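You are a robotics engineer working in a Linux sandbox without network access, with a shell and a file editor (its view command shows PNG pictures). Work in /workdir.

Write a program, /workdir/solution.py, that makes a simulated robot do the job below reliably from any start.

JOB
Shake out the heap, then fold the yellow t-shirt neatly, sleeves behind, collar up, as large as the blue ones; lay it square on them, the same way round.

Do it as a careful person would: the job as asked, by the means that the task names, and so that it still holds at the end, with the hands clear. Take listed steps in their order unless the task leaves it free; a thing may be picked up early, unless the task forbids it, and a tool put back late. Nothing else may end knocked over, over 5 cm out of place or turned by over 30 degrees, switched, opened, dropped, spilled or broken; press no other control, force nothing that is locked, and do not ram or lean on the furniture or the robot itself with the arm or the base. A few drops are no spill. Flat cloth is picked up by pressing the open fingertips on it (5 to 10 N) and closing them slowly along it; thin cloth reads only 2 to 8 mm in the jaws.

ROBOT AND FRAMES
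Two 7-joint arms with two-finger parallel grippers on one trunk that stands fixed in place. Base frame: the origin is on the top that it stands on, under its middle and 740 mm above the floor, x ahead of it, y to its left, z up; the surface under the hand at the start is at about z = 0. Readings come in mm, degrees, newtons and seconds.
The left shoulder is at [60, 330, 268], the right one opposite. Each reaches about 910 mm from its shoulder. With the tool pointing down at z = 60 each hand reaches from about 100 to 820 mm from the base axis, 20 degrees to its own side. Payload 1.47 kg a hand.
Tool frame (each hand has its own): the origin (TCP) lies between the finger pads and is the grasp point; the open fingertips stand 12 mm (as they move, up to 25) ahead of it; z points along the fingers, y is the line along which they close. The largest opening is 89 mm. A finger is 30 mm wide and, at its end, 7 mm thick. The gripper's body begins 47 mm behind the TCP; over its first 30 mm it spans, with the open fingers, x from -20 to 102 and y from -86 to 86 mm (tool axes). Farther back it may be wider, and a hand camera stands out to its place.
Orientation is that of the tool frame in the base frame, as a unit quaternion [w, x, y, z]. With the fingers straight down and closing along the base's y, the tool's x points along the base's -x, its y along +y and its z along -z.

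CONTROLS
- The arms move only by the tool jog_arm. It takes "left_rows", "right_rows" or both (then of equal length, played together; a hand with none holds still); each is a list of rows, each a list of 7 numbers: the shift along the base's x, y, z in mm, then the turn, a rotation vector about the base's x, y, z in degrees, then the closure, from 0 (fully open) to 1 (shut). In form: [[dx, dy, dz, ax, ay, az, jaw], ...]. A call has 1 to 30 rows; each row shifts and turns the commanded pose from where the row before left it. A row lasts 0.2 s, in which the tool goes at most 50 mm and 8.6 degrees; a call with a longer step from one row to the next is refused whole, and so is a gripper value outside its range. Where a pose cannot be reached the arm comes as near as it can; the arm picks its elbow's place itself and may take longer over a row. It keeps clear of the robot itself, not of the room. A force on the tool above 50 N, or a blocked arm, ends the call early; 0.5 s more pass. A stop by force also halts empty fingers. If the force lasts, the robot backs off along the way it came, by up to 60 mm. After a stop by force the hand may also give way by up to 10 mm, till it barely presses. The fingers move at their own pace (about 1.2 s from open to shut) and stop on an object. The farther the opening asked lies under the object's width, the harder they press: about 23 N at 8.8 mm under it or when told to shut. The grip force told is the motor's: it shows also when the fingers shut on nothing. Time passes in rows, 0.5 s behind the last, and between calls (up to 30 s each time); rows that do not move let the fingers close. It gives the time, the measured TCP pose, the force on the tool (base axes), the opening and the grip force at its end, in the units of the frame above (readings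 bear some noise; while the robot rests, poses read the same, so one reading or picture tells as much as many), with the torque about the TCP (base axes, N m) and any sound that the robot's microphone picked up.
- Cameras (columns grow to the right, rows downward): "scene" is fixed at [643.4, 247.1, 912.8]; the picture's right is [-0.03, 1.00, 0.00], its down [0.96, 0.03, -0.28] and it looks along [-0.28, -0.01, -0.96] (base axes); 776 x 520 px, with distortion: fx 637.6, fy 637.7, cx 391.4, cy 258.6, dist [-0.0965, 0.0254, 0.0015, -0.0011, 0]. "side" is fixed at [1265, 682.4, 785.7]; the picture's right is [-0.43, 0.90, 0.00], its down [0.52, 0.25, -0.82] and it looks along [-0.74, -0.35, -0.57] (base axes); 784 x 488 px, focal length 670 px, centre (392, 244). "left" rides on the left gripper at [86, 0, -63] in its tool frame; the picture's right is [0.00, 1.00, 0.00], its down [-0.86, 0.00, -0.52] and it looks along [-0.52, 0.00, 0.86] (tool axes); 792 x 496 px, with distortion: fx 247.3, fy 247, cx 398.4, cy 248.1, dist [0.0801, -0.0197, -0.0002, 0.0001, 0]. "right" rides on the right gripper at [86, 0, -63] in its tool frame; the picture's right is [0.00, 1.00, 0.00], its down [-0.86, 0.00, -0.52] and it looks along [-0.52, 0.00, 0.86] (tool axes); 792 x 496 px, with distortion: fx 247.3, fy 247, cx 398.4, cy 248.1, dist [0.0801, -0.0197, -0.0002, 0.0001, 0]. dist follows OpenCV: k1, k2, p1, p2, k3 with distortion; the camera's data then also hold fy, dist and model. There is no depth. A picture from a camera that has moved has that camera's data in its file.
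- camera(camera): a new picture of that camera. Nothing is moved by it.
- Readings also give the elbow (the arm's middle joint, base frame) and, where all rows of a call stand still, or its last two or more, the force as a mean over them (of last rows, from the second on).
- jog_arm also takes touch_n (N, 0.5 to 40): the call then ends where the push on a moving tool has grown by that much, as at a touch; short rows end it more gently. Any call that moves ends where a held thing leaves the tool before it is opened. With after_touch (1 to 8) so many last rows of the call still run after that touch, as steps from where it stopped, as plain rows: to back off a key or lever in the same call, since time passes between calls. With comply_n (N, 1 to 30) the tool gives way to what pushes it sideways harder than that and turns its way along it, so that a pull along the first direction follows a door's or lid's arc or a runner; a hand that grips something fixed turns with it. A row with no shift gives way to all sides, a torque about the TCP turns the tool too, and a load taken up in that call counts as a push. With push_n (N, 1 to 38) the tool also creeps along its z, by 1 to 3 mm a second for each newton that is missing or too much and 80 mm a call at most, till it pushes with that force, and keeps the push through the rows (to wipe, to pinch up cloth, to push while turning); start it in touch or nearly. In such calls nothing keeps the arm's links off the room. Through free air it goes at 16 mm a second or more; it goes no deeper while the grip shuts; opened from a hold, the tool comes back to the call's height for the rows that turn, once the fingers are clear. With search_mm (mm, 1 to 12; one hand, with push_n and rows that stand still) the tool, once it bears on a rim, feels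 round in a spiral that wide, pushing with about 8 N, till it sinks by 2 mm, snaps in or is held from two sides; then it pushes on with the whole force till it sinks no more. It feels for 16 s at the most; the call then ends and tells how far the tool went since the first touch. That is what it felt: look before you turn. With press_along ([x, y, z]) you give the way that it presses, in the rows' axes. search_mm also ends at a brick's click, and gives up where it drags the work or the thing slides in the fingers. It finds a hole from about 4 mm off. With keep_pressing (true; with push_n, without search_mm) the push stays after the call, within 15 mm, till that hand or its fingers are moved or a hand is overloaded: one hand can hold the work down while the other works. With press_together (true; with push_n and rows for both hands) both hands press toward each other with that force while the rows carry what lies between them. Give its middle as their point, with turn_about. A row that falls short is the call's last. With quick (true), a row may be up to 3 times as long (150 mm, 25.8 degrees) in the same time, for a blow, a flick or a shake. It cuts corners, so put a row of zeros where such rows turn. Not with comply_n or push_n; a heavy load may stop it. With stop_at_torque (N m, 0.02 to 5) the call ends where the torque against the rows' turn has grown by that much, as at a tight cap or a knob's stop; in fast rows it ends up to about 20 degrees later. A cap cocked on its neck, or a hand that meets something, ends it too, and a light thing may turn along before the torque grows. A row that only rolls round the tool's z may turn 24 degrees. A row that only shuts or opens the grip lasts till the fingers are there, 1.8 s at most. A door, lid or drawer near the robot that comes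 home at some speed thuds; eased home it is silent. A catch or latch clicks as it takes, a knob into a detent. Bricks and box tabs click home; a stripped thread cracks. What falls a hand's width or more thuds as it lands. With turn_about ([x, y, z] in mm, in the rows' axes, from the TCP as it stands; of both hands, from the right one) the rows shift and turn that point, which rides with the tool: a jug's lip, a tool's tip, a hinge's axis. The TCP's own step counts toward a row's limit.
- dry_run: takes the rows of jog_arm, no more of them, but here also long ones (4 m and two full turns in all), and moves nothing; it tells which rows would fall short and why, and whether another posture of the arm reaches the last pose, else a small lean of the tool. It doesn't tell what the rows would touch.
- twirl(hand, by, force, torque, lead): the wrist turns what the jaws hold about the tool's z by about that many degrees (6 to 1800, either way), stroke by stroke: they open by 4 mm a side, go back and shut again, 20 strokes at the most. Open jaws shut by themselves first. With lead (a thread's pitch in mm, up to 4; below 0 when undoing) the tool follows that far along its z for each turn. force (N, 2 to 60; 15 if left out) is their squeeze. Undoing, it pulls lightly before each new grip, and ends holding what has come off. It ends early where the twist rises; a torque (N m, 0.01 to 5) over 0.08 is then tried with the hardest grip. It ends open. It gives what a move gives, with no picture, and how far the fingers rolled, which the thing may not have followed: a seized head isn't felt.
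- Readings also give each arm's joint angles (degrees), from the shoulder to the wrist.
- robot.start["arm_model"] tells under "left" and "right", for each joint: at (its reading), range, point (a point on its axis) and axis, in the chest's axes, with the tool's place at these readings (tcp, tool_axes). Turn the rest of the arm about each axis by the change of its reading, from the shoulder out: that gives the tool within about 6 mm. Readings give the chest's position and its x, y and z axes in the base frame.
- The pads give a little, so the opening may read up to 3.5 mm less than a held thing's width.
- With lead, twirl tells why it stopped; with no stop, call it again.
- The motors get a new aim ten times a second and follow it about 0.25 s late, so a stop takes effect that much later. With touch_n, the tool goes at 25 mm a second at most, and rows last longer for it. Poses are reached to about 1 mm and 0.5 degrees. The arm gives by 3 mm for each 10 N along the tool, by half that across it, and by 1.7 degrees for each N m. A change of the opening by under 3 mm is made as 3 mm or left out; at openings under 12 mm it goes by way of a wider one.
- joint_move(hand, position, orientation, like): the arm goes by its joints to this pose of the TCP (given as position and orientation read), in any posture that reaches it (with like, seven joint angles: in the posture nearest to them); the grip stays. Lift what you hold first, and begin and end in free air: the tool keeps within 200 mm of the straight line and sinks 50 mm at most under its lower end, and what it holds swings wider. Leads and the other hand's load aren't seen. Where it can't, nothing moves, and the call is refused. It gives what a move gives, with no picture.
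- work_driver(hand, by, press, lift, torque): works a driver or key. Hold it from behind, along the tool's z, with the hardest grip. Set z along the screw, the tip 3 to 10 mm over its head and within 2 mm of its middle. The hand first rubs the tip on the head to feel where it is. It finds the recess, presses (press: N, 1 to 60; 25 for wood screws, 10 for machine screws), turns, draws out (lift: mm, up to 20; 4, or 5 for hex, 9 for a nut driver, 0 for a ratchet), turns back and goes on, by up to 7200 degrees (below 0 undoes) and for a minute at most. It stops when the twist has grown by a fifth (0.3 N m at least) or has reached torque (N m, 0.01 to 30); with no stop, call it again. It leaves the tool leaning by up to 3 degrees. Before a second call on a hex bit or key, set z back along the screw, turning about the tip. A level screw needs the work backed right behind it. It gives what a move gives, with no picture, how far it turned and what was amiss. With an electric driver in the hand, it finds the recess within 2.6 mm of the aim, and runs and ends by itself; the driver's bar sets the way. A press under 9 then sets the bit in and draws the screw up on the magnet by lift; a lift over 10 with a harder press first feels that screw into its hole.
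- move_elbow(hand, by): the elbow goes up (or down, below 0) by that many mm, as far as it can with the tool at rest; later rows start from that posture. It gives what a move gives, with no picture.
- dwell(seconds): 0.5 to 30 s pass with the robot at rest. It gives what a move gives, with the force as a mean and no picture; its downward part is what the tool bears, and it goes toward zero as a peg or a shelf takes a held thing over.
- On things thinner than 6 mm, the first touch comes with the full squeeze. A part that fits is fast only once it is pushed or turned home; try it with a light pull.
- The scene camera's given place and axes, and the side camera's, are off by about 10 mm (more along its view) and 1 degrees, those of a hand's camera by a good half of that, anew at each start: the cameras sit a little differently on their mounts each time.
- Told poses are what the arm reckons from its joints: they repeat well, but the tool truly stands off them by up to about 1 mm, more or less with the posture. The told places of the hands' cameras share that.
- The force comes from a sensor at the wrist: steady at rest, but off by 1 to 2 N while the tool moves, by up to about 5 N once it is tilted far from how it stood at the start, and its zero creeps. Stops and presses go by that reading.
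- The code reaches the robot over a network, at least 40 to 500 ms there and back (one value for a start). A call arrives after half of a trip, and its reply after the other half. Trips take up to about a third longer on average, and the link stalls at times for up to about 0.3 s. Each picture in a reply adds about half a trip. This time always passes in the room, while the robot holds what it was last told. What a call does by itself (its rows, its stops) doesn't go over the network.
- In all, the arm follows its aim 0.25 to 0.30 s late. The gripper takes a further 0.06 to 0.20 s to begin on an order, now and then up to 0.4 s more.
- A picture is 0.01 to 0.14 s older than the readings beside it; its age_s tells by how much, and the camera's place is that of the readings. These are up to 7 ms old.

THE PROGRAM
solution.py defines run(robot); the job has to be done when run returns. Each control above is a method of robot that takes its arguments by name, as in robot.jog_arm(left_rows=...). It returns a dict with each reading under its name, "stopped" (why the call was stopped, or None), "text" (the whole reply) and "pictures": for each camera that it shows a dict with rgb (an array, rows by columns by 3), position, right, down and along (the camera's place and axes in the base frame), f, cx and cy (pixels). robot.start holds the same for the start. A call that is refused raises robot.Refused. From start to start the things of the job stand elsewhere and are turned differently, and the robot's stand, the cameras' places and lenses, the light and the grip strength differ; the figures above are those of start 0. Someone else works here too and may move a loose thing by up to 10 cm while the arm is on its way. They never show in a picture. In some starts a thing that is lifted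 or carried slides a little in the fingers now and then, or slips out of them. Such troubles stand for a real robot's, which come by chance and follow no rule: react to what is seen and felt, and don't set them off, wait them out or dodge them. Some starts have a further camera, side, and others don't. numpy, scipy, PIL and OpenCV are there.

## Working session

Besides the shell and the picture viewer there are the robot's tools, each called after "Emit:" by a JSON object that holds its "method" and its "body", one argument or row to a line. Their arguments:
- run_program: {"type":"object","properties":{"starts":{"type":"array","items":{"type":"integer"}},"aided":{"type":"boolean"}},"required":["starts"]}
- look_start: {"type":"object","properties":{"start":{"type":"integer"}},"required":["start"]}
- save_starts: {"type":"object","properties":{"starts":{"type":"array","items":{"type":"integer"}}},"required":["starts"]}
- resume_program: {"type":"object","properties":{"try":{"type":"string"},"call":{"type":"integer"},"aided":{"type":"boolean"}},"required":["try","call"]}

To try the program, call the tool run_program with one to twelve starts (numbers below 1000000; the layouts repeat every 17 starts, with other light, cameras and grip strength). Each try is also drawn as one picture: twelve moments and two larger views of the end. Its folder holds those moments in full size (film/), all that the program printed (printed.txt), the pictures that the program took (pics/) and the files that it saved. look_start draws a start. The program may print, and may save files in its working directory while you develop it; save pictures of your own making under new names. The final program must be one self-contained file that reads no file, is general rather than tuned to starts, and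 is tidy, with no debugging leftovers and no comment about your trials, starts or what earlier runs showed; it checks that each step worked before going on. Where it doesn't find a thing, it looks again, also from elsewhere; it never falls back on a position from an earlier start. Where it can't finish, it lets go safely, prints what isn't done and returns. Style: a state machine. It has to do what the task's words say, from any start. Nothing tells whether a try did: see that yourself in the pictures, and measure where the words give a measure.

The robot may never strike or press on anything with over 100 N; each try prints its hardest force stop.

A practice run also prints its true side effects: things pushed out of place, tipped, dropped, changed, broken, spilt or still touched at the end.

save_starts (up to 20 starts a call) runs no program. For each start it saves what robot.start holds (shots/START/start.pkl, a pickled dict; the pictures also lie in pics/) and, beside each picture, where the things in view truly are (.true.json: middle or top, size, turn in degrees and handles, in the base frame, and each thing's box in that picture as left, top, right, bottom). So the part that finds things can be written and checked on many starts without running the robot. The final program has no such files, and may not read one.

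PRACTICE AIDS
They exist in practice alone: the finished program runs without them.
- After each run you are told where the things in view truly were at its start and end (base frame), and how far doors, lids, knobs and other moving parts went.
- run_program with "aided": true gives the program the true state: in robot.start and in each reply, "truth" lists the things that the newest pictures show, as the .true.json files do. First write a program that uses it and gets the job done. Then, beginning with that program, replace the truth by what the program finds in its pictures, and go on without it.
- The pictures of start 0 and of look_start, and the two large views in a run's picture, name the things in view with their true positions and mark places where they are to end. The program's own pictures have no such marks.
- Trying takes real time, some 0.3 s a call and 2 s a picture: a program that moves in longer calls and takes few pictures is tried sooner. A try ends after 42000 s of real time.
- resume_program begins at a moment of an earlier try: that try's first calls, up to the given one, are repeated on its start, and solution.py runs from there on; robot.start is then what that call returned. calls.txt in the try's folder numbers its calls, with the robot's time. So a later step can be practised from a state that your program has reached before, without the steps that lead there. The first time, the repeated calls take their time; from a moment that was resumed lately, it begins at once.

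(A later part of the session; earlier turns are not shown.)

```bash
cd /workdir; sed -n 1,290p src/f_plans.py
```

```text
# ---------------------------------------------------------------- planning the folds

BULGE = 20.0            # the last fold and the way to the pile make the shirt this much wider
SINGLY = 6.0            # a side's fold comes out this much wider where one hand makes it
CREASE_ROLL = 38.0      # the length of cloth that the last fold takes up
STROKE = 28.0           # how far the fingers stroke on after letting go
# The arc of a fold: the shares of the way, of the height and of the hand's turn, and how far the fingers lean back.
FOLD_ARC = ((0.1, 0.48, 0.05, 0), (0.25, 0.9, 0.22, 5), (0.5, 1, 0.6, 14), (0.75, 0.87, 0.9, 20), (0.9, 0.43, 1, 24))


def leaning_key(place, yaw, back, base, loose, roam=(0, 0, 0, 0)):
    """A key with the fingers leaning along back. Far from the arm's foot the reach decides the lean instead."""
    forced = easy_lean(place - base)
    return Key(place, yaw, np.add(loose, (forced, forced, 0)), back * max(1 - forced / 30, 0), roam)


def closing_keys(place, yaw, ahead, base, swing=15, stroke=STROKE):
    """Set the cloth down with the fingers leaning back, stroke on ahead and leave."""
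    beyond = place + stroke * ahead
    return [leaning_key(place, yaw, -24 * ahead, base, (26, 26, swing)), Key(beyond + 2 * UP, yaw),
            leaning_key(beyond + HOVER * UP, yaw, -12 * ahead, base, (35, 35, swing + 10))]


def fold_keys(grip, yaw, base, stroke, target, highest, pull):
    """Carry an edge over to the target, turning it as its mirror image turns and pulling it along the crease.
    The arc is as low as lets the cloth peel off the table without dragging."""
    way = target - grip.held
    height, crease = min(0.8 * max(norm(way[:2]) / 2, 28), highest), bearing(way) + 90
    twist, ahead = wrap(2 * (crease - bearing(grip.outward) - 90)), heading(2 * crease - bearing(grip.outward))
    arc = [leaning_key(grip.held + share * way + rise * height * UP + min(5 * share, 1) * pull, yaw + turned * twist,
                       -lean * ahead, base, (12 + lean + 0.12 * rise * height, 28, 15 + abs(twist) / 6))
           for share, rise, turned, lean in FOLD_ARC]
    return arc + closing_keys(target + pull / 2, yaw + twist, ahead, base, 15 + abs(twist) / 9, stroke)


def side_profile(outline, frame, side):
    """Places up the shirt, and how far out its edge lies at each."""
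    ups = np.arange(14, 432, 8.0)
    return ups, np.array([outline.extent(frame.at((0, up)), side * frame.side) for up in ups])


def hem_line(outline, frame, outs):
    """How far up the frame the hem lies, at these distances from the middle."""
    return 100 - np.median([outline.extent(frame.at((out, 100)), -frame.up) for out in outs])


class Folder:
    """Plans the folds from the shirt's outline."""

    def __init__(self, handler, size):
        self.handler, self.size, self.width = handler, size, size[0] - BULGE

    def plan(self, targets):
        """The course that takes one grip or two to their targets, or None.
        Where the arms are cramped, the jaws may turn farther and stroke less."""
        for licence, (_, grips) in itertools.product((0, 25), self.handler.hands_for(list(targets))):
            course = self.handler.plan(grips, lambda hand, yaw: fold_keys(
                grips[hand], yaw, self.handler.bases[hand], STROKE - 0.6 * licence, *targets[grips[hand]]), licence)
            if course:
                return course
        return None

    def side(self, outline, frame, side, line, second):
        """Courses that fold a side in along a line: by its hem and its sleeve, at once if both hands can reach,
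        or else by where it still sticks out most. A single hand may take the edge a little farther up or down."""
        def reach(up):
            return outline.extent(frame.at((0, up)), side * frame.side)

        def target(up, depth, height, inward=0.0):
            edge = frame.at((side * reach(up), up))
            grip = Grip(edge + (self.handler.room.ground(edge) + 3) * UP, side * frame.side, depth)
            if reach(up) < line + 10 or self.handler.footing(grip.middle, 30) < 18:
                return {}
            held = side * frame.local(grip.held)[0]
            return {grip: (frame.at((side * min(2 * (line - inward) - held, held - 10), up)) + height * UP, 100, 0 * UP)}

        def singly(up, depth, height):
            for shift in (0, -30, 30, -55, 55, 80):
                targets = target(up + shift, depth, height, SINGLY * (up == hem))
                course = self.plan(targets) if targets else None
                if course:
                    course.makeshift += abs(shift) / 6
                    return course
            raise NoWay("the arms cannot fold the side in where the shirt lies")

        ups, outs = side_profile(outline, frame, side)
        hem = hem_line(outline, frame, side * (line - np.array([15, 30]))) + 16
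        sleeve, worst = (outs - 500 * (np.abs(ups - SLEEVE_TIP[1] - 5) > 55)).argmax(), (outs - ups / 20).argmax()
        edges = [edge for edge in ((hem, 9, 11), (ups[sleeve], 12, 11 + 12 * second)) if reach(edge[0]) > line + 28]
        edges = edges or [(ups[worst] + 4, np.clip((outs[worst] - line) / 2.2, 8, 11), 13)]
        both = {**target(*edges[0]), **target(*edges[1])} if len(edges) == 2 else {}
        course = self.plan(both) if len(both) == 2 else None
        return [course] if course else [singly(*edge) for edge in edges]

    def half(self, outline, frame):
        """The course that brings the shoulders over onto the hem, and where the folded shirt will lie."""
        (ups, right), (_, left) = (side_profile(outline, frame, side) for side in (1, -1))
        slope, offset = np.polyfit(ups[2:-3], (right - left)[2:-3] / 2, 1)
        frame = Frame(frame.at((offset, 0)), frame.angle - np.degrees(slope))
        hem = hem_line(outline, frame, (-80, -40, 0, 40, 80))
        top = 200 + np.mean([outline.extent(frame.at((side * NECK_SIDE[0], 200)), frame.up) for side in (1, -1)])
        crease = (hem + top - CREASE_ROLL) / 2
        targets = {}
        for side in (1, -1):
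            outward = heading(frame.angle - 45 * side)
            grip = Grip(outline.tip(frame.at((side * self.size[0] / 2, top - 25)), outward) + 6 * UP, outward, 13)
            out, up = frame.local(grip.held)
            targets[grip] = frame.at((out, 2 * crease - up)) + 22 * UP, 68, 10 * side * frame.side
        course = self.plan(targets)
        if course is None:
            raise NoWay("the arms cannot fold the shirt in half where it lies")
        return course, Box(frame.at((0, crease - self.size[1] / 2 + 18)), frame.angle + 180, self.size)

    def cost(self, frames):
        """Roughly how hard the three folds are for shirts that lie flat in these frames."""
        def paths(held, targets):
            return [frames.at([a, np.add(a, b) / 2, b]) + [[0, 0, 5], [0, 0, 60], [0, 0, 15]] for a, b in zip(held, targets)]

        def both(a, b):
            return np.minimum(self.handler.pair_cost(a, b), self.handler.pair_cost(b, a))

        cost = both(*paths([(85, 425), (-85, 425)], [(85, 20), (-85, 20)]))
        for side in (1, -1):
            pair = paths([(side * 150, 16), (side * 235, 345)], [(side * 30, 16), (side * -55, 345)])
            singly = sum(np.minimum(*(reach.path_cost(path) for reach in self.handler.reach.values())) for path in pair)
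            cost = cost + np.minimum(both(*pair), singly + HANDLING)
        return cost


# ---------------------------------------------------------------- planning the way of the folded shirt to the pile

DRAW_UP_TO = 300.0
DRAG = 25.0             # the folded shirt is drawn this far along the pile after it is set down, to straighten it
SHOULDER_DEPTH = 22.0   # the hem may show from under the shoulders, so the jaws must reach well in to hold both
GYRATION = 86.0         # how far from its middle the friction under the folded shirt acts
SPREAD = 4.0            # each of two hands pulls this far outward to keep the edge between them taut


def line_angle(left, right):
    """How far the line from the right hand to the left one is turned from that of the shoulders."""
    return wrap(bearing(left - right) - 90)


Gate = collections.namedtuple("Gate", "hand middle way")


def gateway(feet, start, goal):
    """The gate between the pole and an arm's foot that a way leads through, and its direction there; or None."""
    for hand, foot in feet.items():
        across = unit(np.cross(UP, foot))
        before, after = across @ start, across @ goal
        if before * after < 0 and -10 < (start + (goal - start) * before / (before - after)) @ unit(foot) < norm(foot) + 150:
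            return Gate(hand, foot / 2, across * np.sign(after))
    return None


def trailed(packet, held, target):
    """Where a folded shirt comes to lie that is drawn straight to a target by one point: it follows like a trailer."""
    lever, way = at_height(held - packet.origin, 0), at_height(target - held, 0)
    askew = np.radians(wrap(bearing(way) - bearing(lever)))
    turn = askew - 2 * np.arctan(np.tan(askew / 2) * np.exp(-norm(way) * norm(lever) / (GYRATION ** 2 + lever @ lever)))
    return Box(target - spin(turn * UP) @ lever, packet.angle + np.degrees(turn), packet.size)


Move = collections.namedtuple("Move", "course goal lifted")


class Carrier:
    """The hands draw the folded shirt onto the pile by an edge. Where they cannot, they lift it by its shoulders
    and lay it down, crease first, on the pile or short of it, from where it can be drawn on."""
    LANDINGS = ((0, 0), (0, 0), (40, 0), (80, 0), (120, 25), (120, -25), (250, 0))      # how short, how much turned

    def __init__(self, handler, size):
        self.handler, self.room, self.size = handler, handler.room, size

    def misfit(self, packet):
        """How far the worst edge of the folded shirt lies from the pile's."""
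        corners = self.room.pile.local(packet.corners())
        return max(np.abs(corners.max(0) - self.size / 2).max(), np.abs(corners.min(0) + self.size / 2).max())

    def cost(self, packets):
        """Roughly how hard it is to lift folded shirts that lie so, with the hands the right way round for the pile."""
        pile, costs = self.room.pile, []
        for side in (1, -1):
            left, right = (packets.at([(out, 100), (out, -50), (out, -95)]) + np.outer([10, 190, 280], UP)
                           for out in (85 * side, -85 * side))
            crossed = np.maximum(abs(line_angle(side * pile.side, 0 * UP)) - 80, 0) / 15
            costs.append(self.handler.pair_cost(left, right) + crossed ** 2)
        return np.minimum(*costs) + norm(packets.origin - pile.origin) / 400

    def grip(self, edge, outward, depth):
        """A grip of the folded shirt's edge; None where the fingers would meet a flank of the pile."""
        outside = self.room.pile.outside(edge - np.outer([-10, depth, 2 * depth + 10], outward))
        on_pile = outside[-1] < -18
        if on_pile or outside.min() > 26:
            return Grip(edge + (10 + self.room.pile.height if on_pile else 5) * UP, outward, depth, 25, not on_pile)
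        return None

    def edge_grips(self, outline, packet):
        """Grips along the upper edge."""
        edges = [packet.at((out, outline.extent(packet.at((out, 0)), packet.up)))
                 for out in np.linspace(-1, 1, 9) * min(packet.size[0] / 2 - 32, 75)]
        return list(filter(None, (self.grip(edge, packet.up, 15) for edge in edges)))

    def shoulder_holds(self, outline, packet):
        """Ways for the hands to take the two corners at the collar."""
        ways = {side: heading(packet.angle - 45 * side) for side in (1, -1)}
        corners = [self.grip(outline.tip(packet.at(packet.size / 2 * (side, 1)), way), way, SHOULDER_DEPTH) for side, way in ways.items()]
        holds = self.handler.hands_for(corners) if all(corners) else []
        return [grips for cost, grips in holds if cost < holds[0][0] + 12 and self.handler.plan(grips, lambda hand, yaw: [])]

    def plan(self, outline, packet):
        """The next move toward the pile."""
        pile, misfit, draw = self.room.pile, self.misfit(packet), self.draw(outline, packet)
        if draw and self.misfit(draw.goal) < 0.3 * misfit + 12 and misfit < DRAW_UP_TO:
            return draw
        for (short, turn), grips in itertools.product(self.LANDINGS, self.shoulder_holds(outline, packet)):
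            goal = Box(pile.origin + short * heading(pile.angle + turn / 2), pile.angle + turn, packet.size)
            if self.misfit(goal) < max(misfit - 20, 20) and self.has_room(goal):
                course = self.handler.plan(grips, functools.partial(self.lift_keys, grips, packet, goal))
                if course and (not short or self.draw(drawn(goal.corners()), goal)):
                    return Move(course, goal, True)
        if draw:
            return draw
        raise NoWay("the arms cannot bring the folded shirt to the pile from there")

    def has_room(self, packets):
        edges = np.r_[CORNERS, (CORNERS + np.roll(CORNERS, 1, 0)) / 2] * packets.size / 2
        return self.handler.free(packets.at(edges), 30, 500).min() > -12

    def lift_keys(self, grips, packet, goal, hand, yaw):
        """Lift till the shirt hangs, set its crease down just beyond the goal's far edge and draw it down into place.
        It passes a gate edge on; the arm that has to reach round the pole follows, and keeps its wrist near the gate."""
        grip, base, ground = grips[hand], self.handler.bases[hand], self.room.ground
        local, line = packet.local(grip.held), line_angle(grips["left"].held, grips["right"].held)
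        hang, turn = packet.size[1] / 2 + local[1], wrap(line + goal.angle - packet.angle) - line
        low, far, near = ground(packet.origin), ground(goal.at((0, -80))), ground(goal.at(local))
        top, gate = hang + max(low, far) + 25, gateway(self.handler.bases, packet.origin, goal.at((0, 60)))

        def key(frame, turned, back, z, roam=(0, 0, 0, 0)):
            place = frame.at(local + [SPREAD * np.sign(local[0]), -back]) + z * UP
            beyond = at_height(place - gate.middle, 0) if gate and gate.hand != hand and frame is goal else 0 * UP
            return Key(place, yaw + turned, np.array([15, 28, 25]) + np.array([0.2, 0.14, 0.1]) * z + easy_lean(place - base) * np.array([1, 1, 0]),
                       unit(beyond) * min(0.15 * norm(beyond), 45), roam)

        keys = [key(packet, 0, 0.2 * hang, 0.35 * hang + low), key(packet, 0, 0.7 * hang, 0.9 * hang + low, (20, 20, 0, 6)),
                key(packet, 0, 0.9 * hang, top, (50, 50, 0, 15))]
        for step in (-130, 0) if gate else ():
            turned = line_angle(gate.way if gate.hand == "left" else -gate.way, 0 * UP) - line
            keys.append(key(Frame(gate.middle + step * gate.way, packet.angle + turned), turned, local[1], top + 30, (90, 90, 40, 35)))
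        keys += [key(goal, turn, local[1], top + 30, (40, 40, 20, 20))] if gate else []
        keys += [key(goal, turn, hang + DRAG, top, (12, 12, 8, 4)), key(goal, turn, hang + DRAG, 0.88 * hang + far, (8, 8, 0, 0)),
                 key(goal, turn, 0.55 * hang + DRAG, 0.45 * hang + max(far, near), (8, 8, 0, 0)), key(goal, turn, 10 + DRAG, near + 34)]
        ahead = heading(bearing(grip.outward) + turn)
        return keys + closing_keys(key(goal, turn, -4, near + 18).position, yaw + turn, ahead, base, 35, 0.8 * grip.opening)

    def draw(self, outline, packet):
        """The move that best draws the shirt toward the pile; or None."""
        rated = []
        for cost, grips, start, goal in self.draws(outline, packet):
            end = goal.facing(goal.angle + packet.angle - start.angle)
            if self.misfit(end) < self.misfit(packet) - 5 and self.has_room(start.toward(goal, np.linspace(0.1, 1, 10))):
                rated.append((cost + (self.misfit(end) / 8) ** 2, grips, start, goal, end))
        for _, grips, start, goal, end in sorted(rated, key=by_cost)[:6]:
            for _, taken in self.handler.hands_for(grips):
                course = self.handler.plan(taken, functools.partial(self.draw_keys, taken, start, goal))
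                if course and course.strain < 6:
                    return Move(course, end, False)
        return None

    def draws(self, outline, packet):
        """Ways to draw the shirt by two points of an edge or, a short way, by one:
        their cost, the grips, and the shirt with that edge up before and after."""
        pile = self.room.pile
        for quarter in (0, 90, 180, 270):
            start, goal = (box.facing(box.angle + quarter) for box in (packet, Box(pile.origin, pile.angle, self.size)))
            grips = self.edge_grips(outline, start)
            goal = Box(goal.at((0, np.clip((goal.size - start.size)[1] / 2, 0, 10))), goal.angle, start.size)
            if len(grips) > 1 and self.can_steer(start, goal, grips[0], grips[-1]):
                yield 0, [grips[0], grips[-1]], start, goal
            for grip in grips:
                target = goal.at(start.local(grip.held))
                for _ in range(3):
                    target = target + 0.8 * (goal.origin - trailed(start, grip.held, target).origin)
                way = at_height(target - grip.held, 0)
                if norm(way) < 280 and min(unit(way) @ start.up, unit(way) @ unit(grip.held - start.origin)) > 0.6:
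                    cost = 3 + norm(way) / 20 + (start.local(grip.held)[0] / 40) ** 2 + 3 * (quarter == 0)
                    yield cost, [grip], start, trailed(start, grip.held, target)
```

```bash
cd /workdir; sed -n 290,530p src/f_plans.py
```

```text
                    yield cost, [grip], start, trailed(start, grip.held, target)

    @staticmethod
    def can_steer(start, goal, *grips):
        """Whether both grips pull, and neither would have to push, on the arc from start to goal."""
        stage = start.toward(goal, np.float64(0.01))
        (aside, ahead), ends = start.local(stage.origin), start.local(np.array([grip.held for grip in grips]))
        moment = GYRATION ** 2 * np.radians(stage.angle - start.angle) + ends[0, 1] * aside
        return np.ptp(ends[:, 0]) > 105 and ends[0, 0] * ahead < moment < ends[1, 0] * ahead and abs(aside) < 0.7 * ahead

    def draw_keys(self, grips, start, goal, hand, yaw):
        """Raise the edge to just over the pile and draw it along: by two hands on an arc, by one straight."""
        grip, base = grips[hand], self.handler.bases[hand]
        local, shares = start.local(grip.held), np.linspace(0, 1, 3 + int(norm(goal.origin - start.origin) / 80))
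        stages = start.toward(goal, shares)
        places = (stages.at([local + [SPREAD * np.sign(local[0]), 0]])[:, 0] if len(grips) == 2
                  else start.at(local) + np.outer(shares, goal.at(local) - start.at(local))) + (self.room.pile.height + 18) * UP
        keys = [leaning_key(place, yaw + angle - start.angle, -20 * heading(angle), base, (25, 28, 25))
                for place, angle in zip(places[:-1], stages.angle)]
        return keys + closing_keys(places[-1], yaw + stages.angle[-1] - start.angle, goal.up, base, 25)


# ---------------------------------------------------------------- planning where and how the shirt is laid out

SLACK, DIAGONAL = 20.0, 40.0    # the hands are so much wider apart than the cloth lies; they hold its corners at this slant
OVERRUN = 35.0                  # the laid cloth ends so far beyond the hands


class Hold:
    """A way to hold the shirt up: how near it brings it to lying flat, how far apart the hands are at most,
    how far and how wide the cloth hangs, where on the laid cloth it is likely to be taken next,
    and how far it is drawn along in laying it down."""

    def __init__(self, worth, span, hang, width, next_grips, trail=None):
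        self.worth, self.span, self.hang, self.width, self.next_grips = worth, span, hang, width, next_grips
        self.trail = trail or hang + 70


# By the parts in the hands: hem corners (H), sleeve tips (S), shoulders (A).
HOLDS = {"HH": Hold(1.0, 315, 450, 340, [(150, 15), (-150, 15)]),
         "AA": Hold(0.62, 300, 410, 400, [(150, 400), (-150, 400)]),
         "SS": Hold(0.55, 460, 380, 400, [(120, 370), (-120, 370)]),
         "AS": Hold(0.55, 380, 400, 400, [(140, 390), (-140, 390)]),
         "HS": Hold(0.5, 460, 380, 440, [(170, 60), (100, 340)]),
         "AH": Hold(0.42, 450, 380, 440, [(170, 60), (100, 340)])}
ONE_HAND = Hold(0.25, 0, 520, 220, [(0, 40), (0, 480)])
# Only the hem is laid out, wherever there is room, for the hands to swap its corners.
SWAP = Hold(0.93, 315, 450, 340, HOLDS["HH"].next_grips, trail=210)


class Laying:
    """A way to lay out the hanging cloth by drawing it along: the spot, the side of it (1, -1) at which
    the left hand ends, and the share of the cloth's length that it is lifted by. May stand for many spots."""
    SHARES = np.array([1, 0.7, 0.35, 0.08, 0])

    def __init__(self, room, hold, spot, side, lift):
        self.room, self.hold, self.spot, self.side, self.lift = room, hold, spot, side, lift

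    def end(self, hand):
        return self.side if hand == "left" else -self.side

    def footprint(self):
        """Points on which the cloth should come to lie."""
        hold = self.hold
        return self.spot.at(ring(0 * UP, 0.6)[:, :2] * (hold.width + 100 * (hold.span > 0), hold.trail) + (0, hold.trail / 2 - 30))

    def path(self, hand, span):
        """A hand's places from the top down."""
        outs = self.end(hand) * (span + SLACK * (self.SHARES > 0)) / 2 * (span > 0)
        places = self.spot.at(np.c_[outs, OVERRUN + np.minimum(self.SHARES * (self.hold.hang + 70), self.hold.trail)])
        heights = np.maximum(self.SHARES * self.lift * self.hold.hang, self.room.ground(places)) + 8 + 4 * (self.SHARES > 0)
        return places + heights[..., None] * UP

    def keys(self, bases, grips, span, hand, yaw):
        """Rise in three keys, move apart, come down the path, stroke on and leave.
        The jaws turn square to the hanging cloth, and then to the slant at which a corner is laid down."""
        grip, base, path = grips[hand], bases[hand], self.path(hand, span)
        middle, top = np.mean([grip.held for grip in grips.values()], 0), self.path(hand, 0)[0]
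        if len(grips) == 2:
            line = line_angle(grips["left"].held, grips["right"].held)
            turn, slant = line_angle(self.side * self.spot.side, 0 * UP) - line, DIAGONAL * self.end(hand)
            square = turn + wrap(2 * (line - yaw - 90)) / 2
        else:
            turn, slant = wrap(bearing(path[-1] - base) - bearing(grip.held - base)), 0
            square = turn + wrap(2 * (self.spot.angle - yaw - 90 - turn)) / 2
        out = unit(grip.held - middle) * np.clip(norm(grip.held - middle) - 4, 0, span / 2)
        gate, swing = gateway(bases, middle, top), 0 if self.hold in (HOLDS["HH"], SWAP) else 35
        centres = middle + np.outer([0.1, 0.55, 1], top - middle)
        if gate:
            centres[:2] = middle, gate.middle
        keys = [Key(at_height(centre + spin(np.radians(share * turn) * UP) @ out, height * top[2]), yaw + share * square,
                    (85 * height, 40 * height + 35, 45 + swing), roam=roam)
                for centre, share, height, roam in zip(centres, (0.1, 0.55, 1), (0.3, 0.8, 1),
                                                       ((30, 30, 30, 10), (110, 110, 60, 35), (25, 25, 10, 15)))]
        keys.append(Key(path[0], yaw + square))
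        keys += [Key(place, yaw + square + (1 - share) * slant, (roll, pitch + easy_lean(path[-1] - base) / 2, 20 + 35 * share + swing))
                 for place, share, roll, pitch in zip(path[1:], self.SHARES[1:], (75, 55, 35), (60, 55, 40))]
        return keys + closing_keys(path[-1], yaw + square + slant, heading(self.spot.angle + 180 + slant), base, 15 + swing)


TRUNK = pattern({1: 108, -1: 108})      # the part of the shirt that stays where it is when the sides are folded in


class Spots:
    """Places all over the table for laying the shirt out. The grips end near a spot's origin, the cloth trails up."""

    def __init__(self, handler, folder, carrier):
        self.handler, self.folder, self.carrier, room, size = handler, folder, carrier, handler.room, carrier.size
        u, v, angle = np.meshgrid(np.arange(room.end - TABLE_LENGTH, room.end, 30.0),
                                  np.arange(room.wall - TABLE_DEPTH, room.wall, 30.0), np.arange(0, 360, 12.0))
        frames = Frame(u.reshape(-1, 1) * room.axes[0] + v.reshape(-1, 1) * room.axes[1], angle.ravel())
        usable = handler.free(frames.at([(0, 20), (0, 150), (0, 260)]), 0, 500).min(1) > 30
        self.frames = frames = frames[usable]
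        outline = pattern()[::3]
        beyond = np.maximum(np.abs(outline[:, 0]) - 135, 0)
        gaps = handler.free(frames.at(outline), 0.7 * beyond, beyond)
        cramped = (np.maximum(25 - gaps, 0) / 14) ** 2 + (np.maximum(25 - handler.free(frames.at(outline)), 0) / 50) ** 2
        roomy = (cramped.max(1) < 40) & (handler.free(frames.at(TRUNK[::3])).min(1) > 0)
        frames = frames[roomy]
        folded = Box(frames.at((0, size[1] / 2 - 10)), frames.angle + 180, size)
        costs = np.full(u.size, 250.0)
        costs[np.flatnonzero(usable)[roomy]] = cramped.max(1)[roomy] + folder.cost(frames) + carrier.cost(folded)
        nearby = ndi.uniform_filter(np.minimum(costs, costs.min() + 65).reshape(u.shape), 3, mode=["nearest", "nearest", "wrap"])
        self.folding = (0.6 * costs + 0.4 * nearby.ravel())[usable]   # how hard the rest of the job is from each spot
        self.holding = {hold: self.holding_after(hold) for hold in (*HOLDS.values(), ONE_HAND)}
        self.home, self.again, self.proven = self.frames[self.folding.argmin()], {}, np.zeros(len(self.folding))
        self.weigh(0)
        for _ in range(12):
            self.bears_out(self.home)

    def holding_after(self, hold):
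        """How hard it is to take the cloth next, after this hold: with the left hand at the first grip, and at the second."""
        places = self.frames.at(hold.next_grips) + 8 * UP
        shaky = (np.maximum(45 - self.handler.footing(places), 0) ** 2).sum(1) / (40 if hold is HOLDS["HH"] else 200)
        return np.minimum([self.handler.pair_cost(places[:, [k]], places[:, [1 - k]]) + shaky for k in (0, 1)], 60)

    def nearness(self, frame, reach=60.0):
        apart = norm(self.frames.origin - frame.origin) ** 2 + (4 * wrap(self.frames.angle - frame.angle)) ** 2
        return np.exp(-apart / reach ** 2)

    def bears_out(self, frame):
        """Whether a spot is what it is taken for: one that counts as fit for folding is rehearsed, if none near has been."""
        nearest = self.nearness(frame).argmax()
        try:
            if self.proven[nearest] < 0.5 and self.folding[nearest] < self.again[1][nearest]:
                self.rehearse(frame)
        except NoWay:
            return False
        return True

    def shun(self, frame):
        self.proven *= 1 - self.nearness(frame, 80)
        self.weigh(25 * self.nearness(frame, 80))

    def rehearse(self, frame):
        """Plan the folds and the way to the pile in full for a shirt that lies flat in this frame.
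        The spots round it count as easier or harder from then on."""
        folds, courses, line = {}, [], self.folder.width / 2
        try:
            if self.handler.free(frame.at(TRUNK)).min() < -15:
                raise NoWay("the shirt does not lie on the bare table")
            for side in (1, -1):
                courses += self.folder.side(drawn(frame.at(pattern(folds))), frame, side, line, bool(folds))
                folds[side] = line
            course, packet = self.folder.half(drawn(frame.at(pattern(folds))), frame)
            courses.append(course)
            while self.carrier.misfit(packet) > 10:
                if len(courses) > 8:
                    raise NoWay("the way to the pile is too long from there")
                move = self.carrier.plan(drawn(packet.corners()), packet)
                courses, packet = courses + [move.course], move.goal
        except NoWay:
            self.shun(frame)
            raise
        self.proven += self.nearness(frame)
        self.weigh((sum(max(course.strain - 3, 0) + course.makeshift + 4 for course in courses) - 26) * self.nearness(frame))

    def weigh(self, extra):
        """Add to the cost of folding at each spot. Then reckon the best spot anew, and the cost of going on from each
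        by another laying. The side at which the left hand must end for the back to come up stays the same
        from one laying to the next, unless the hem is laid so that the hands can swap corners."""
        hem, hands = HOLDS["HH"], dict.fromkeys(HANDS)
        self.folding = self.folding + extra
        last = {side: self.layings(hands, hem, {side: self.folding})[0] for side in (1, -1)}
        least, best = min(last.values(), key=by_cost)
        self.folding, self.home, left = self.folding - least, best.spot, {side: last[side][0] - least for side in last}

        def again():
            return {face: HANDLING + np.minimum(self.holding[hem][0] + left[face], self.holding[hem][1] + left[-face]) for face in (1, -1)}

        worse = -best.side
        swapping = {side: again()[side * worse] for side in (1, -1)}
        left[worse] = min(left[worse], *(self.layings(hands, hold, swapping)[0][0] for hold in (hem, SWAP)))
        self.again = again()

    def liking(self, hold, sureness, keeping_side):
        """How much is left to do after a laying from this hold, at each spot, by the side at which the left hand ends."""
        holding = self.holding[HOLDS["HH"] if hold is SWAP else hold]
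        if hold not in (HOLDS["HH"], SWAP):
            astray = norm(self.frames.at((0, 240)) - self.home.at((0, 240)))
            return dict.fromkeys((1, -1), 0.7 * holding.min(0) + 0.1 * holding.max(0) + astray / 50)
        flat = 0 if hold is SWAP else 0.7 if sureness == 1 else 0.25
        after = {1: flat * np.minimum(self.folding, self.again[1]) + (1 - flat) * self.again[1], -1: self.again[-1]}
        return {side: sureness * ((after[side * keeping_side] if keeping_side else (after[1] + after[-1]) / 2) - HANDLING)
                + (1 - sureness) * holding.min(0) for side in (1, -1)}

    def layings(self, grips, hold, liking):
        """A few different layings, the best first, with their costs.
        Liking gives more cost for each spot, by the side of it at which the left hand ends."""
        handler, frames, hands = self.handler, self.frames, list(grips)
        footprint = np.stack(np.meshgrid(np.linspace(-0.5, 0.5, 4) * hold.width, np.linspace(0, max(hold.trail - 50, 330), 5)), -1)
        gaps = handler.free(frames.at(footprint.reshape(-1, 2)), 18, 500 if hold is SWAP else 25)
        cramped = (np.maximum(30 - gaps, 0) ** 2).mean(1) / 60
        starts = frames.at([(-hold.span / 2, hold.trail + OVERRUN), (hold.span / 2, hold.trail + OVERRUN)])
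        cramped += (np.maximum(60 - handler.room.from_walls(starts), 0) ** 2).sum(1) / 300
        if len(hands) == 1:     # what slips from a single hand is to fall on the table
            cramped += (np.maximum(130 - handler.room.on_table(starts[:, 0]), 0) / 30) ** 2
        direct = all(grip and not gateway(handler.bases, grip.held, self.home.at((0, 240))) for grip in grips.values())
        options = []
        for side in list(liking)[:len(hands)]:
            base = cramped + liking[side]
            near = np.argsort(base)[:2500]
            for lift, low in ((1, 0), (0.87, 3.5), (0.74, 14)):
                paths = {hand: Laying(handler.room, hold, frames[near], side, lift).path(hand, hold.span)[:, [0, 1, 2, 4]] for hand in hands}
                for hand, path in paths.items() if direct else ():
                    rise = grips[hand].held + np.array([[0.1, 0.1, 0.3], [0.55, 0.55, 0.8]]) * (path[:, :1] - grips[hand].held)
                    paths[hand] = np.concatenate([rise, path], 1)
                hard = handler.pair_cost(paths["left"], paths["right"]) if len(hands) == 2 else handler.reach[hands[0]].path_cost(paths[hands[0]])
                cost = base[near] + low + hard + 60 * (hard > 36)
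                options += [(cost[i], Laying(handler.room, hold, frames[near[i]], side, lift)) for i in np.argsort(cost)[:80]]
        chosen, tried = [], []
        for cost, laying in sorted(options, key=by_cost):
            path = laying.path(hands[0], hold.span)
            if len(chosen) < 5 and all(norm(path - earlier).max() > 70 for earlier in tried):
                tried.append(path)
                chosen.append((cost, laying))
        return chosen
```

```bash
cd /workdir; cat src/g_eyes.py; grep -n "class Course" -A140 src/b_arm.py
```

```text
# ---------------------------------------------------------------- finding the things

PILE_HEIGHT, PACKET_HEIGHT = 41.0, 17.0
ROUNDING = np.array([13.0, 21.0])   # its rounded edges make the pile look so much smaller than it is
SKEW = 2.0                          # a blue shirt's sides run this much askew of its middle line
COLLAR_TIPS = 8.0                   # the tips of the collar stand out so far from the folded shirt's edge
OVERHANG = 45.0                     # the folded shirt stands out so far over the pile's edge before it sinks
SEAM_CONTRAST = 0.042               # between what a back shows at the neck and what a front does


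def ring(centre, radius):
    """Points on a disc."""
    return at_height(centre, 0) + heading(137.5 * np.arange(60)) * radius * np.sqrt(np.linspace(0, 1, 60))[:, None]


class Eyes:
    """Finds the shirt and the pile, and looks again from elsewhere where they do not show in full."""

    def __init__(self, handler):
        self.handler, self.room = handler, handler.room
        self.first_sight = None     # the pile and its outline as they were found, and the vantage that they were seen from

    def search(self, colour, least, name):
        """Look over the table, part by part, till a patch of this colour shows. Gives points on it."""
        room = self.room
        views, looks = [self.handler.view(camera) for camera in ("scene", *HANDS)], 0
        for _ in range(10):
            chart = Chart(room.table.origin, 840, views, room, 20, 0, step=4)
            outline = chart.outline(colour, least)
            if outline:
                return outline.points
            cells, unseen = chart.cells[::12, ::12], chart.source[::12, ::12] < 0
            on_table = room.on_table(cells) > 20
            near = norm(cells[on_table][:, None] - cells[on_table]) < 280
            part = near[(near @ ((unseen[on_table] + 0.1) * 0.1 ** looks)).argmax()]
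            looks = looks + part
            views = self.handler.survey(cells[on_table][part])[:2] + views[:7]
        raise Unfinished(f"{name} cannot be found")

    def yellow(self, centre, half, views, height, overhang=0.0):
        """The outline of the yellow cloth in the views, or None. Cloth that overlaps the pile lies higher."""
        outline = Chart(centre, half, views, self.room, height).outline(yellowness, 6000)
        if outline and (self.room.pile.outside(outline.points) < -15).sum() > 12:
            outline = Chart(centre, half, views, self.room, height, overhang).outline(yellowness, 6000)
        return outline

    def hidden_rim(self, outline):
        beyond = outline.rim - 12 * outline.inward
        return beyond[outline.grid.hidden(beyond) & (self.handler.free(beyond, 500, 500) > 0)]

    def shirt(self, points, height):
        """The shirt's outline. It is looked for at the points first."""
        earlier = []
        for attempt in range(5):
            views = self.handler.survey(points)
            outline = self.yellow(points.mean(0), 540, views[:2] + earlier + views[2:], height)
            if outline is None:
                points = self.search(yellowness, 5000, "the yellow shirt")
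                continue
            hidden, astray = self.hidden_rim(outline), norm(outline.centre - at_height(points.mean(0), 0)) > 140
            if attempt >= 2 or not (astray or len(hidden) > 4):
                return outline
            points = np.r_[outline.points[::len(outline.points) // 60], hidden[::len(hidden) // 25 + 1]]
            earlier = views[:2] + earlier
        raise Trouble("the yellow shirt does not show from near")

    def packet(self, centre, views=None):
        """The folded shirt's outline in one view from straight above, and the views taken with that one.
        Views that are given are tried first."""
        sights = []
        for _ in range(4):
            views = views or self.overhead(centre)[1]
            outline = self.yellow(centre, 400, views[:1], PACKET_HEIGHT, OVERHANG)
            if outline:
                doubt = len(self.hidden_rim(outline)) / len(outline.rim) * 10 + norm(outline.centre - centre) / 120
                sights.append((doubt, outline, views))
                if doubt < 0.8 + 0.7 * len(sights):
                    break
            centre, views = (outline or self.shirt(ring(centre, 190), PACKET_HEIGHT)).centre, None
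        if not sights:
            raise Trouble("the folded shirt does not show from above")
        return min(sights, key=by_cost)[1:]

    def overhead(self, centre, vantage=None):
        """A vantage as straight above a folded shirt as can be, unless one is given, and the views from there."""
        points = ring(centre, 175) + 30 * UP
        vantage = vantage or self.handler.vantage(points, plumb=True)
        return vantage, self.handler.survey(points, vantage)

    def pile_chart(self, views, centre):
        return Chart(centre, 330, views, self.room, PILE_HEIGHT - 4)

    def find_pile(self):
        """Measure the pile. The dark seam of its neckline tells which way round it lies."""
        centre, sights = self.search(blueness, 12000, "the pile of blue shirts").mean(0), []
        for _ in range(6):
            vantage, views = self.overhead(centre)
            chart = self.pile_chart(views, centre)
            outline = chart.outline(blueness, 12000)
            if outline is None:
                centre = self.search(blueness, 12000, "the pile of blue shirts").mean(0)
                continue
            box = outline.box(views[0].position, PILE_HEIGHT)
            facings = [Box(box.origin, box.angle + SKEW, box.size, box.height).facing(box.angle + turn) for turn in (0, 90, 180, 270)]
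            facings = [Box(pile.origin, pile.angle, pile.size + ROUNDING, pile.height) for pile in facings]
            contrasts = np.array([find_neckline(views, pile, pile.size[1] / 2, PILE_HEIGHT) for pile in facings])
            doubt = (max(0.025 - np.diff(np.sort(contrasts))[-1], 0) * 160
                     + (chart.at(chart.source, outline.rim - 12 * outline.inward) != 0).mean() * 10
                     + max(0.92 - outline.area / box.size.prod(), 0) * 20 + norm(outline.centre - centre) / 60)
            sights.append((doubt, facings[contrasts.argmax()], outline, vantage))
            centre = outline.centre
            if doubt < 0.2 + 0.3 * len(sights):
                break
        if not sights:
            raise Trouble("the pile does not show from near")
        self.first_sight = min(sights, key=by_cost)[1:]
        self.room.pile = self.first_sight[0]

    def follow_pile(self):
        """Look at the pile again from where it was first seen; it has moved as its bare edges have. Gives the views."""
        (first, outline, vantage), pile = self.first_sight, self.room.pile
        views = self.overhead(pile.origin, vantage)[1]
        chart = self.pile_chart(views[:1], pile.origin)
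        blue = ndi.binary_opening(chart.merged(blueness) > 0) & chart.near_table
        covered = (chart.merged(yellowness) > 0) | (chart.source < 0)
        both = ndi.binary_fill_holes(ndi.binary_closing(blue | covered, iterations=3))
        bare = chart.cells[blue & ~ndi.binary_erosion(both) & ~ndi.binary_dilation(covered, iterations=3)][::4]
        if len(bare) > 10:
            whole = chart.outline(blueness, 0.8 * outline.area)
            moved = [Frame(first.at(first.local(outline.centre) - pile.local(whole.centre)), first.angle)] if whole else []
            fit = fit_pattern(outline, pile.local(bare), [first, *moved])
            self.room.pile = Box(pile.at(fit.local(first.origin)), pile.angle + first.angle - fit.angle, pile.size, pile.height)
        return views

    def aim(self, hand, grip, outline):
        """How far the cloth lies off its outline round a grip, as the hand sees it from just above.
        Where the outline does not fit, as on a high heap, the cloth must at least end near the fingers."""
        chart = Chart(grip.middle, 85, [self.handler.view(hand)], self.room, outline.grid.height, outline.grid.overhang, 1.5)
        yellow = np.sign(chart.merged(yellowness, 0))
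        near = (chart.source >= 0) & (np.abs(outline.inside(chart.cells)) < 32)
        cells, signs = chart.cells[near][::2], yellow[near][::2]
        weights = np.exp(-(norm((cells - grip.middle)[:, :2]) / 60) ** 2)
        line = np.arange(-18, 19, 1.5)
        shifts = np.stack(np.meshgrid(line, line, [0.0]), -1).reshape(-1, 3)
        wrong = np.clip(0.5 - signs * outline.inside(cells - shifts[:, None]) / 4, 0, 1) @ weights / (weights.sum() + 1)
        best = (wrong + norm(shifts) / 1500).argmin()
        if wrong[best] < 0.16:
            return shifts[best]
        across = chart.at(yellow, grip.held + np.outer(np.arange(0, 90, 6), grip.outward))
        if across[0] < 0 or across.min() > 0:
            raise Trouble("the shirt does not lie as it was seen")
        return 0 * UP

    def face(self, outline, frame, expected):
        """Look at the open shirt's neck: 1 where its back is up, -1 where the front neckline shows.
        The face that is expected has the benefit of the doubt."""
        nape = 300 + min(outline.extent(frame.at((out, 300)), frame.up) for out in (-20, 0, 20))
        neck, least = ring(frame.at((0, nape - 30)), 90), SEAM_CONTRAST + 0.01 * expected
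        for _ in range(3):
            contrast = find_neckline(self.handler.survey(neck)[:2], frame, nape + LENGTH - NAPE[1], 5)
            if contrast and abs(contrast - least) > 0.006:
                break
        return -1 if contrast > least else 1


# ---------------------------------------------------------------- judging how the shirt lies

class Spread:
    """How well the shirt is spread out, by its outline. Its face is 1 with the back up, -1 with the front up
    and 0 where that cannot be told."""

    def __init__(self, outline, slack):
        self.area, self.frame, self.open, self.flat, self.face = outline.area, None, False, False, 0
        if outline.area < 120000:
            return
        points = pattern()
        guesses = [Frame(outline.centre - 0.52 * LENGTH * heading(angle), angle) for angle in range(0, 360, 30)]
        self.frame = frame = fit_pattern(outline, points, guesses)
        depths, (out, up) = outline.inside(frame.at(points)), np.abs(points).T
        trunk = (out < 120) | ((up > 55) & (up < 245))
        self.open = np.percentile(np.abs(depths[trunk]), 85) < 25
        seen = frame.local(outline.rim)
        self.flaws = [np.abs(depths[trunk]).max() / 17,
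                      max(-seen[:, 1].min(), seen[:, 1].max() - LENGTH) / 18,
                      (SLEEVE_TIP[0] - min(seen[:, 0].max(), -seen[:, 0].min())) / 55,
                      -depths[up < 60].min() / 45,
                      (172000 - outline.area) / 11000]
        self.flat = max(self.flaws) < slack


def packet_box(outline, angle):
    """The rectangle of the folded shirt whose collar is at about this angle, with the collar's tips."""
    box = outline.box().facing(angle)
    return Box(box.at((0, COLLAR_TIPS / 2)), box.angle, box.size + (0, COLLAR_TIPS))


def creased_area(view, outline, packet, height):
    """How much of the folded shirt below its collar is taken up by narrow dark lines."""
    line = np.arange(-160, 160.0)
    cells = packet.at(np.stack(np.meshgrid(line, line), -1)) + height * UP
    dark = cv2.morphologyEx(view.shade(cells, 1.6), cv2.MORPH_BLACKHAT, cv2.getStructuringElement(cv2.MORPH_ELLIPSE, (15, 15)))
    return ((dark > 0.12) & (outline.inside(cells) > 10) & (line[:, None] < packet.size[1] / 2 - 100)).sum()


def packet_flaws(outline, views, packet, size, height):
    """What keeps the folded shirt from being neat and of this size; each is over 1 where it will not do.
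    The corners at its shoulders are rounder than those at its crease."""
    missing = -outline.inside(packet.corners()) * ~outline.grid.hidden(packet.corners(-15))
    contrast = find_neckline(views, packet, packet.size[1] / 2 - COLLAR_TIPS, height + 4)
    return {"size": np.abs(packet.size - size).max() / 22,
            "sticking out": packet.outside(outline.rim).max() / 14,
            "corners": (missing / [23, 23, 48, 48]).max(),
            "creases": creased_area(views[0], outline, packet, height) / 750,
            "collar": 0.72 * SEAM_CONTRAST / max(contrast, 1e-3)}
302:class Course:
303-    """The way of one hand or both along their keys. What the keys leave open is settled by numbers from -1 to 1:
304-    for each hand the swivel of its elbow at the start and its turns at each key, then the roaming at each key."""
305-
306-    def __init__(self, planner, keys, licence):
307-        self.planner, self.hands = planner, list(keys)
308-        self.places, self.yaws, self.loose, self.wanted = (
309-            {hand: np.array([part(key) for key in keys[hand]], float) for hand in keys}
310-            for part in (lambda key: key.position, lambda key: key.yaw, lambda key: np.add(key.loose, licence * UP * np.any(key.loose)), Key.frame))
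311-        self.roam = np.array([key.roam for key in keys[self.hands[0]]], float)
312-        self.count = count = len(self.roam)
313-        self.leads = np.maximum.accumulate(np.arange(count) * self.loose[self.hands[0]].any(1))
314-        self.wanted = {hand: frames[self.leads] for hand, frames in self.wanted.items()}
315-        self.play = np.concatenate([np.r_[1, self.loose[hand].ravel()] for hand in keys] + [self.roam.ravel()])
316-        self.owners = np.r_[np.tile(np.r_[0, np.repeat(range(count), 3)], len(keys)), np.repeat(range(count), 4)]
317-        index = np.arange(len(self.play))
318-        self.numbers = {hand: np.r_[index[k * (1 + 3 * count):][:1 + 3 * count], index[-4 * count:]] for k, hand in enumerate(keys)}
319-        legs = np.max([np.maximum(norm(np.diff(self.places[hand], axis=0)) / 70, np.abs(np.diff(self.yaws[hand])) / 20)
320-                       for hand in keys], 0)
321-        self.stages = np.r_[0, np.concatenate([key + np.linspace(0, 1, int(leg) + 2)[1:] for key, leg in enumerate(legs)])]
322-        self.begun = None       # the arms' postures at the first of the stages, once they are on their way
323-        self.makeshift = licence / 4    # how much worse its grips are than those first wished for
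324-        self.grips = self.settled = self.postures = self.strain = self.cost = None
325-
326-    def key_poses(self, hand, numbers):
327-        turns = (numbers[:, 1:1 + 3 * self.count].reshape(-1, self.count, 3) * self.loose[hand])[:, self.leads]
328-        roams = (numbers[:, -4 * self.count:].reshape(-1, self.count, 4) * self.roam)[:, self.leads]
329-        axes = np.radians(turns[..., None, :]) * tool_down(self.yaws[hand])
330-        both = spin(np.radians(roams[..., 3:]) * UP)
331-        frames = both @ spin(axes[..., 2]) @ spin(axes[..., 0] + axes[..., 1]) @ self.wanted[hand]
332-        middle = np.mean(list(self.places.values()), 0)
333-        places = middle + roams[..., :3] + (both @ (self.places[hand] - middle)[..., None])[..., 0]
334-        return places + sag(frames, 0.0)[..., None] * UP, frames
335-
336-    def poses(self, stage):
337-        """Each hand's place and frame at a key, or part of the way on to the next."""
338-        keys = {hand: self.key_poses(hand, self.settled[None, self.numbers[hand]]) for hand in self.hands}
339-        return {hand: between_keys(places[0], frames[0], np.float64(stage)) for hand, (places, frames) in keys.items()}
340-
341-    def widen(self, change, first=0):
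342-        """Move the hands' keys from the first on apart by so much."""
343-        line = unit((self.places["left"] - self.places["right"]) * [1, 1, 0])
344-        line[:first] = 0
345-        self.places = {hand: self.places[hand] + side * change / 2 * line for hand, side in zip(HANDS, (1, -1))}
346-
347-    def correct(self, shifts, keys):
348-        """Shift so many of each hand's keys. The later ones only follow the change of the span."""
349-        if len(shifts) == 2:
350-            self.widen((shifts["left"] - shifts["right"]) @ unit(self.places["left"][1] - self.places["right"][1]), keys)
351-        for hand, shift in shifts.items():
352-            self.places[hand][:keys] += shift
353-
354-    def track(self, hand, numbers):
355-        """One arm's postures, spheres and faults at all stages, and what else is not to its liking."""
356-        planner, arm = self.planner, self.planner.arms[hand]
357-        places, frames = self.key_poses(hand, numbers)
358-        if self.begun:
359-            q, miss = np.tile(self.begun[hand], (len(numbers), 1)), np.zeros(len(numbers))
360-            places[:, int(self.stages[0])], frames[:, int(self.stages[0])] = arm.pose(q)
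361-        else:
362-            q, miss = arm.postures(places[:, 0], frames[:, 0], 1.3 * numbers[:, 0])
363-            miss = np.maximum(miss, 13 - 0.4 * arm.plainness(q))
364-        places, frames = between_keys(places, frames, self.stages)
365-        steps = [(q, miss)]
366-        for stage in range(1, len(self.stages)):
367-            steps.append(arm.follow(steps[-1][0], places[:, stage], frames[:, stage], 3))
368-        q, miss = (np.stack(part, 1) for part in zip(*steps))
369-        centres = arm.spheres(q.reshape(-1, 7)).reshape(*miss.shape, -1, 3)
370-        miss[:, 1:] += 40 * np.maximum.accumulate(np.abs(np.diff(winding(centres))) > np.pi, 1)
371-        gaps = planner.gaps(centres, planner.columns[other(hand)] if len(self.hands) == 1 else None)
372-        angles = np.degrees(q)
373-        # The controller is hard to foretell with the elbow shut or swung far out, or with the wrist straight.
374-        unsure = np.maximum(np.c_[angles[..., 3] - 145, np.abs(angles[..., 2]) - 75, 50 - 2 * np.abs(angles[..., 5])], 0) / 20
375-        dislikes = np.c_[unsure, 0.8 * np.diff(q, axis=1).reshape(len(q), -1), 0.5 * numbers]
376-        return q, centres, planner.faults(hand, q, miss, gaps).reshape(len(q), -1), dislikes
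377-
378-    def judge(self, settings):
379-        """For many settings of the numbers: the residuals of each arm and of the pair, the strain and the postures."""
380-        faults, dislikes, postures, centres = {}, {}, {}, {}
381-        for hand in self.hands:
382-            numbers, back = np.unique(settings[:, self.numbers[hand]], axis=0, return_inverse=True)
383-            postures[hand], centres[hand], faults[hand], dislikes[hand] = (part[back.ravel()] for part in self.track(hand, numbers))
384-        if len(self.hands) == 2:
385-            left, right = centres["left"], centres["right"]
386-            middle, across = (left + right)[..., -1:, :2] / 2, (right - left)[..., -1:, :2]
387-            cloth = middle + np.linspace(-0.5, 0.5, 7)[:, None] * across * np.maximum(NARROWEST / norm(across), 1)[..., None]
388-            gaps = np.concatenate([sphere_gaps(left, RADII, right, RADII),
389-                                   sphere_gaps(cloth, -20, self.planner.posts[:, :2], self.planner.posts[:, 2])], -1)
390-            faults["pair"] = np.maximum(ROOMY - gaps, 0).reshape(len(gaps), -1) / 9
391-        residuals = {part: np.c_[0.6 * amiss ** 1.5, dislikes.get(part, amiss[:, :0])] for part, amiss in faults.items()}
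392-        return residuals, np.max([amiss.max(1) for amiss in faults.values()], 0) ** 2, postures
393-
394-    def choose(self, settings):
395-        """Keep the best of these settings."""
396-        residuals, strains, postures = self.judge(settings)
397-        costs = sum((part ** 2).sum(1) for part in residuals.values())
398-        best = costs.argmin()
399-        self.settled, self.strain, self.cost = settings[best], strains[best], costs[best]
400-        self.postures = {hand: postures[hand][best] for hand in self.hands}
401-
402-    def draft(self, count=64):
403-        """Settle the numbers roughly: draw some round an easy lean, and pair the best of each hand.
404-        Those of earlier courses are tried too."""
405-        rng, settings = self.planner.rng, np.zeros((count, len(self.play)))
406-        for hand in self.hands:
407-            away, loose = self.places[hand] - self.planner.arms[hand].base, np.maximum(self.loose[hand], 1)
408-            easy = np.einsum("kab,ka->kb", tool_down(self.yaws[hand]), easy_lean(away)[:, None] * heading(bearing(away) - 90))
409-            drift = (0.85 * rng.normal(size=(count, 1, 3)) + 0.35 * rng.normal(size=(count, self.count, 3))) * np.linspace(0, 1.5, count)[:, None, None]
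410-            turns = np.clip(easy / loose, -1, 1) + 0.5 * drift * np.minimum(loose, 50) / loose
411-            settings[:, self.numbers[hand][:1 + turns[0].size]] = np.c_[0.45 * rng.normal(size=count), turns.reshape(count, -1)]
412-        settings = np.clip(settings, -1, 1) * (self.play > 0)
413-        residuals, pairs = self.judge(settings)[0], np.zeros((7 ** len(self.hands), len(self.play)))
414-        for hand, ranks in zip(self.hands, np.indices([7] * len(self.hands))):
415-            best = np.argsort((residuals[hand] ** 2).sum(1))[ranks.ravel()]
416-            pairs[:, self.numbers[hand]] = settings[best][:, self.numbers[hand]]
417-        self.choose(np.array([*pairs, *self.planner.known[len(self.play)][-12:]]) * (self.play > 0))
418-        return self
419-
420-    def polish(self, rounds=14):
421-        """Improve the numbers by damped least squares."""
422-        nudges = 0.02 * np.eye(len(self.play))[self.play > 0]
423-        for done in range(rounds):
424-            cost, now = self.cost, self.settled
425-            residuals = np.concatenate(list(self.judge(np.r_[[now], now + nudges])[0].values()), 1)
426-            slopes = residuals[1:] - residuals[0]
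427-            pull = -slopes @ residuals[0]
428-            free = np.sign(pull) * now[self.play > 0] < 1
429-            gram = slopes[free] @ slopes[free].T
430-            steps = [np.linalg.solve(gram + damping * np.eye(len(gram)), pull[free]) @ nudges[free]
431-                     for damping in 2e-5 * max(cost, 10) * 4.0 ** np.arange(-1, 6)]
432-            self.choose(np.clip(now + np.r_[[0 * now], steps], -1, 1))
433-            if self.cost > cost - max(0.04 * cost, 0.4) or (self.strain > 14 and self.cost * (self.cost / cost) ** (rounds - done) > 600):
434-                break
435-        return self
436-
437-    def prove(self):
438-        """Tells whether the course also holds between its stages."""
439-        self.stages = np.interp(np.arange(2 * len(self.stages) - 1) / 2, np.arange(len(self.stages)), self.stages)
440-        planned, cost = self.strain, self.cost
441-        self.choose(self.settled[None])
442-        if self.strain > max(planned + 1.5, 5):
```

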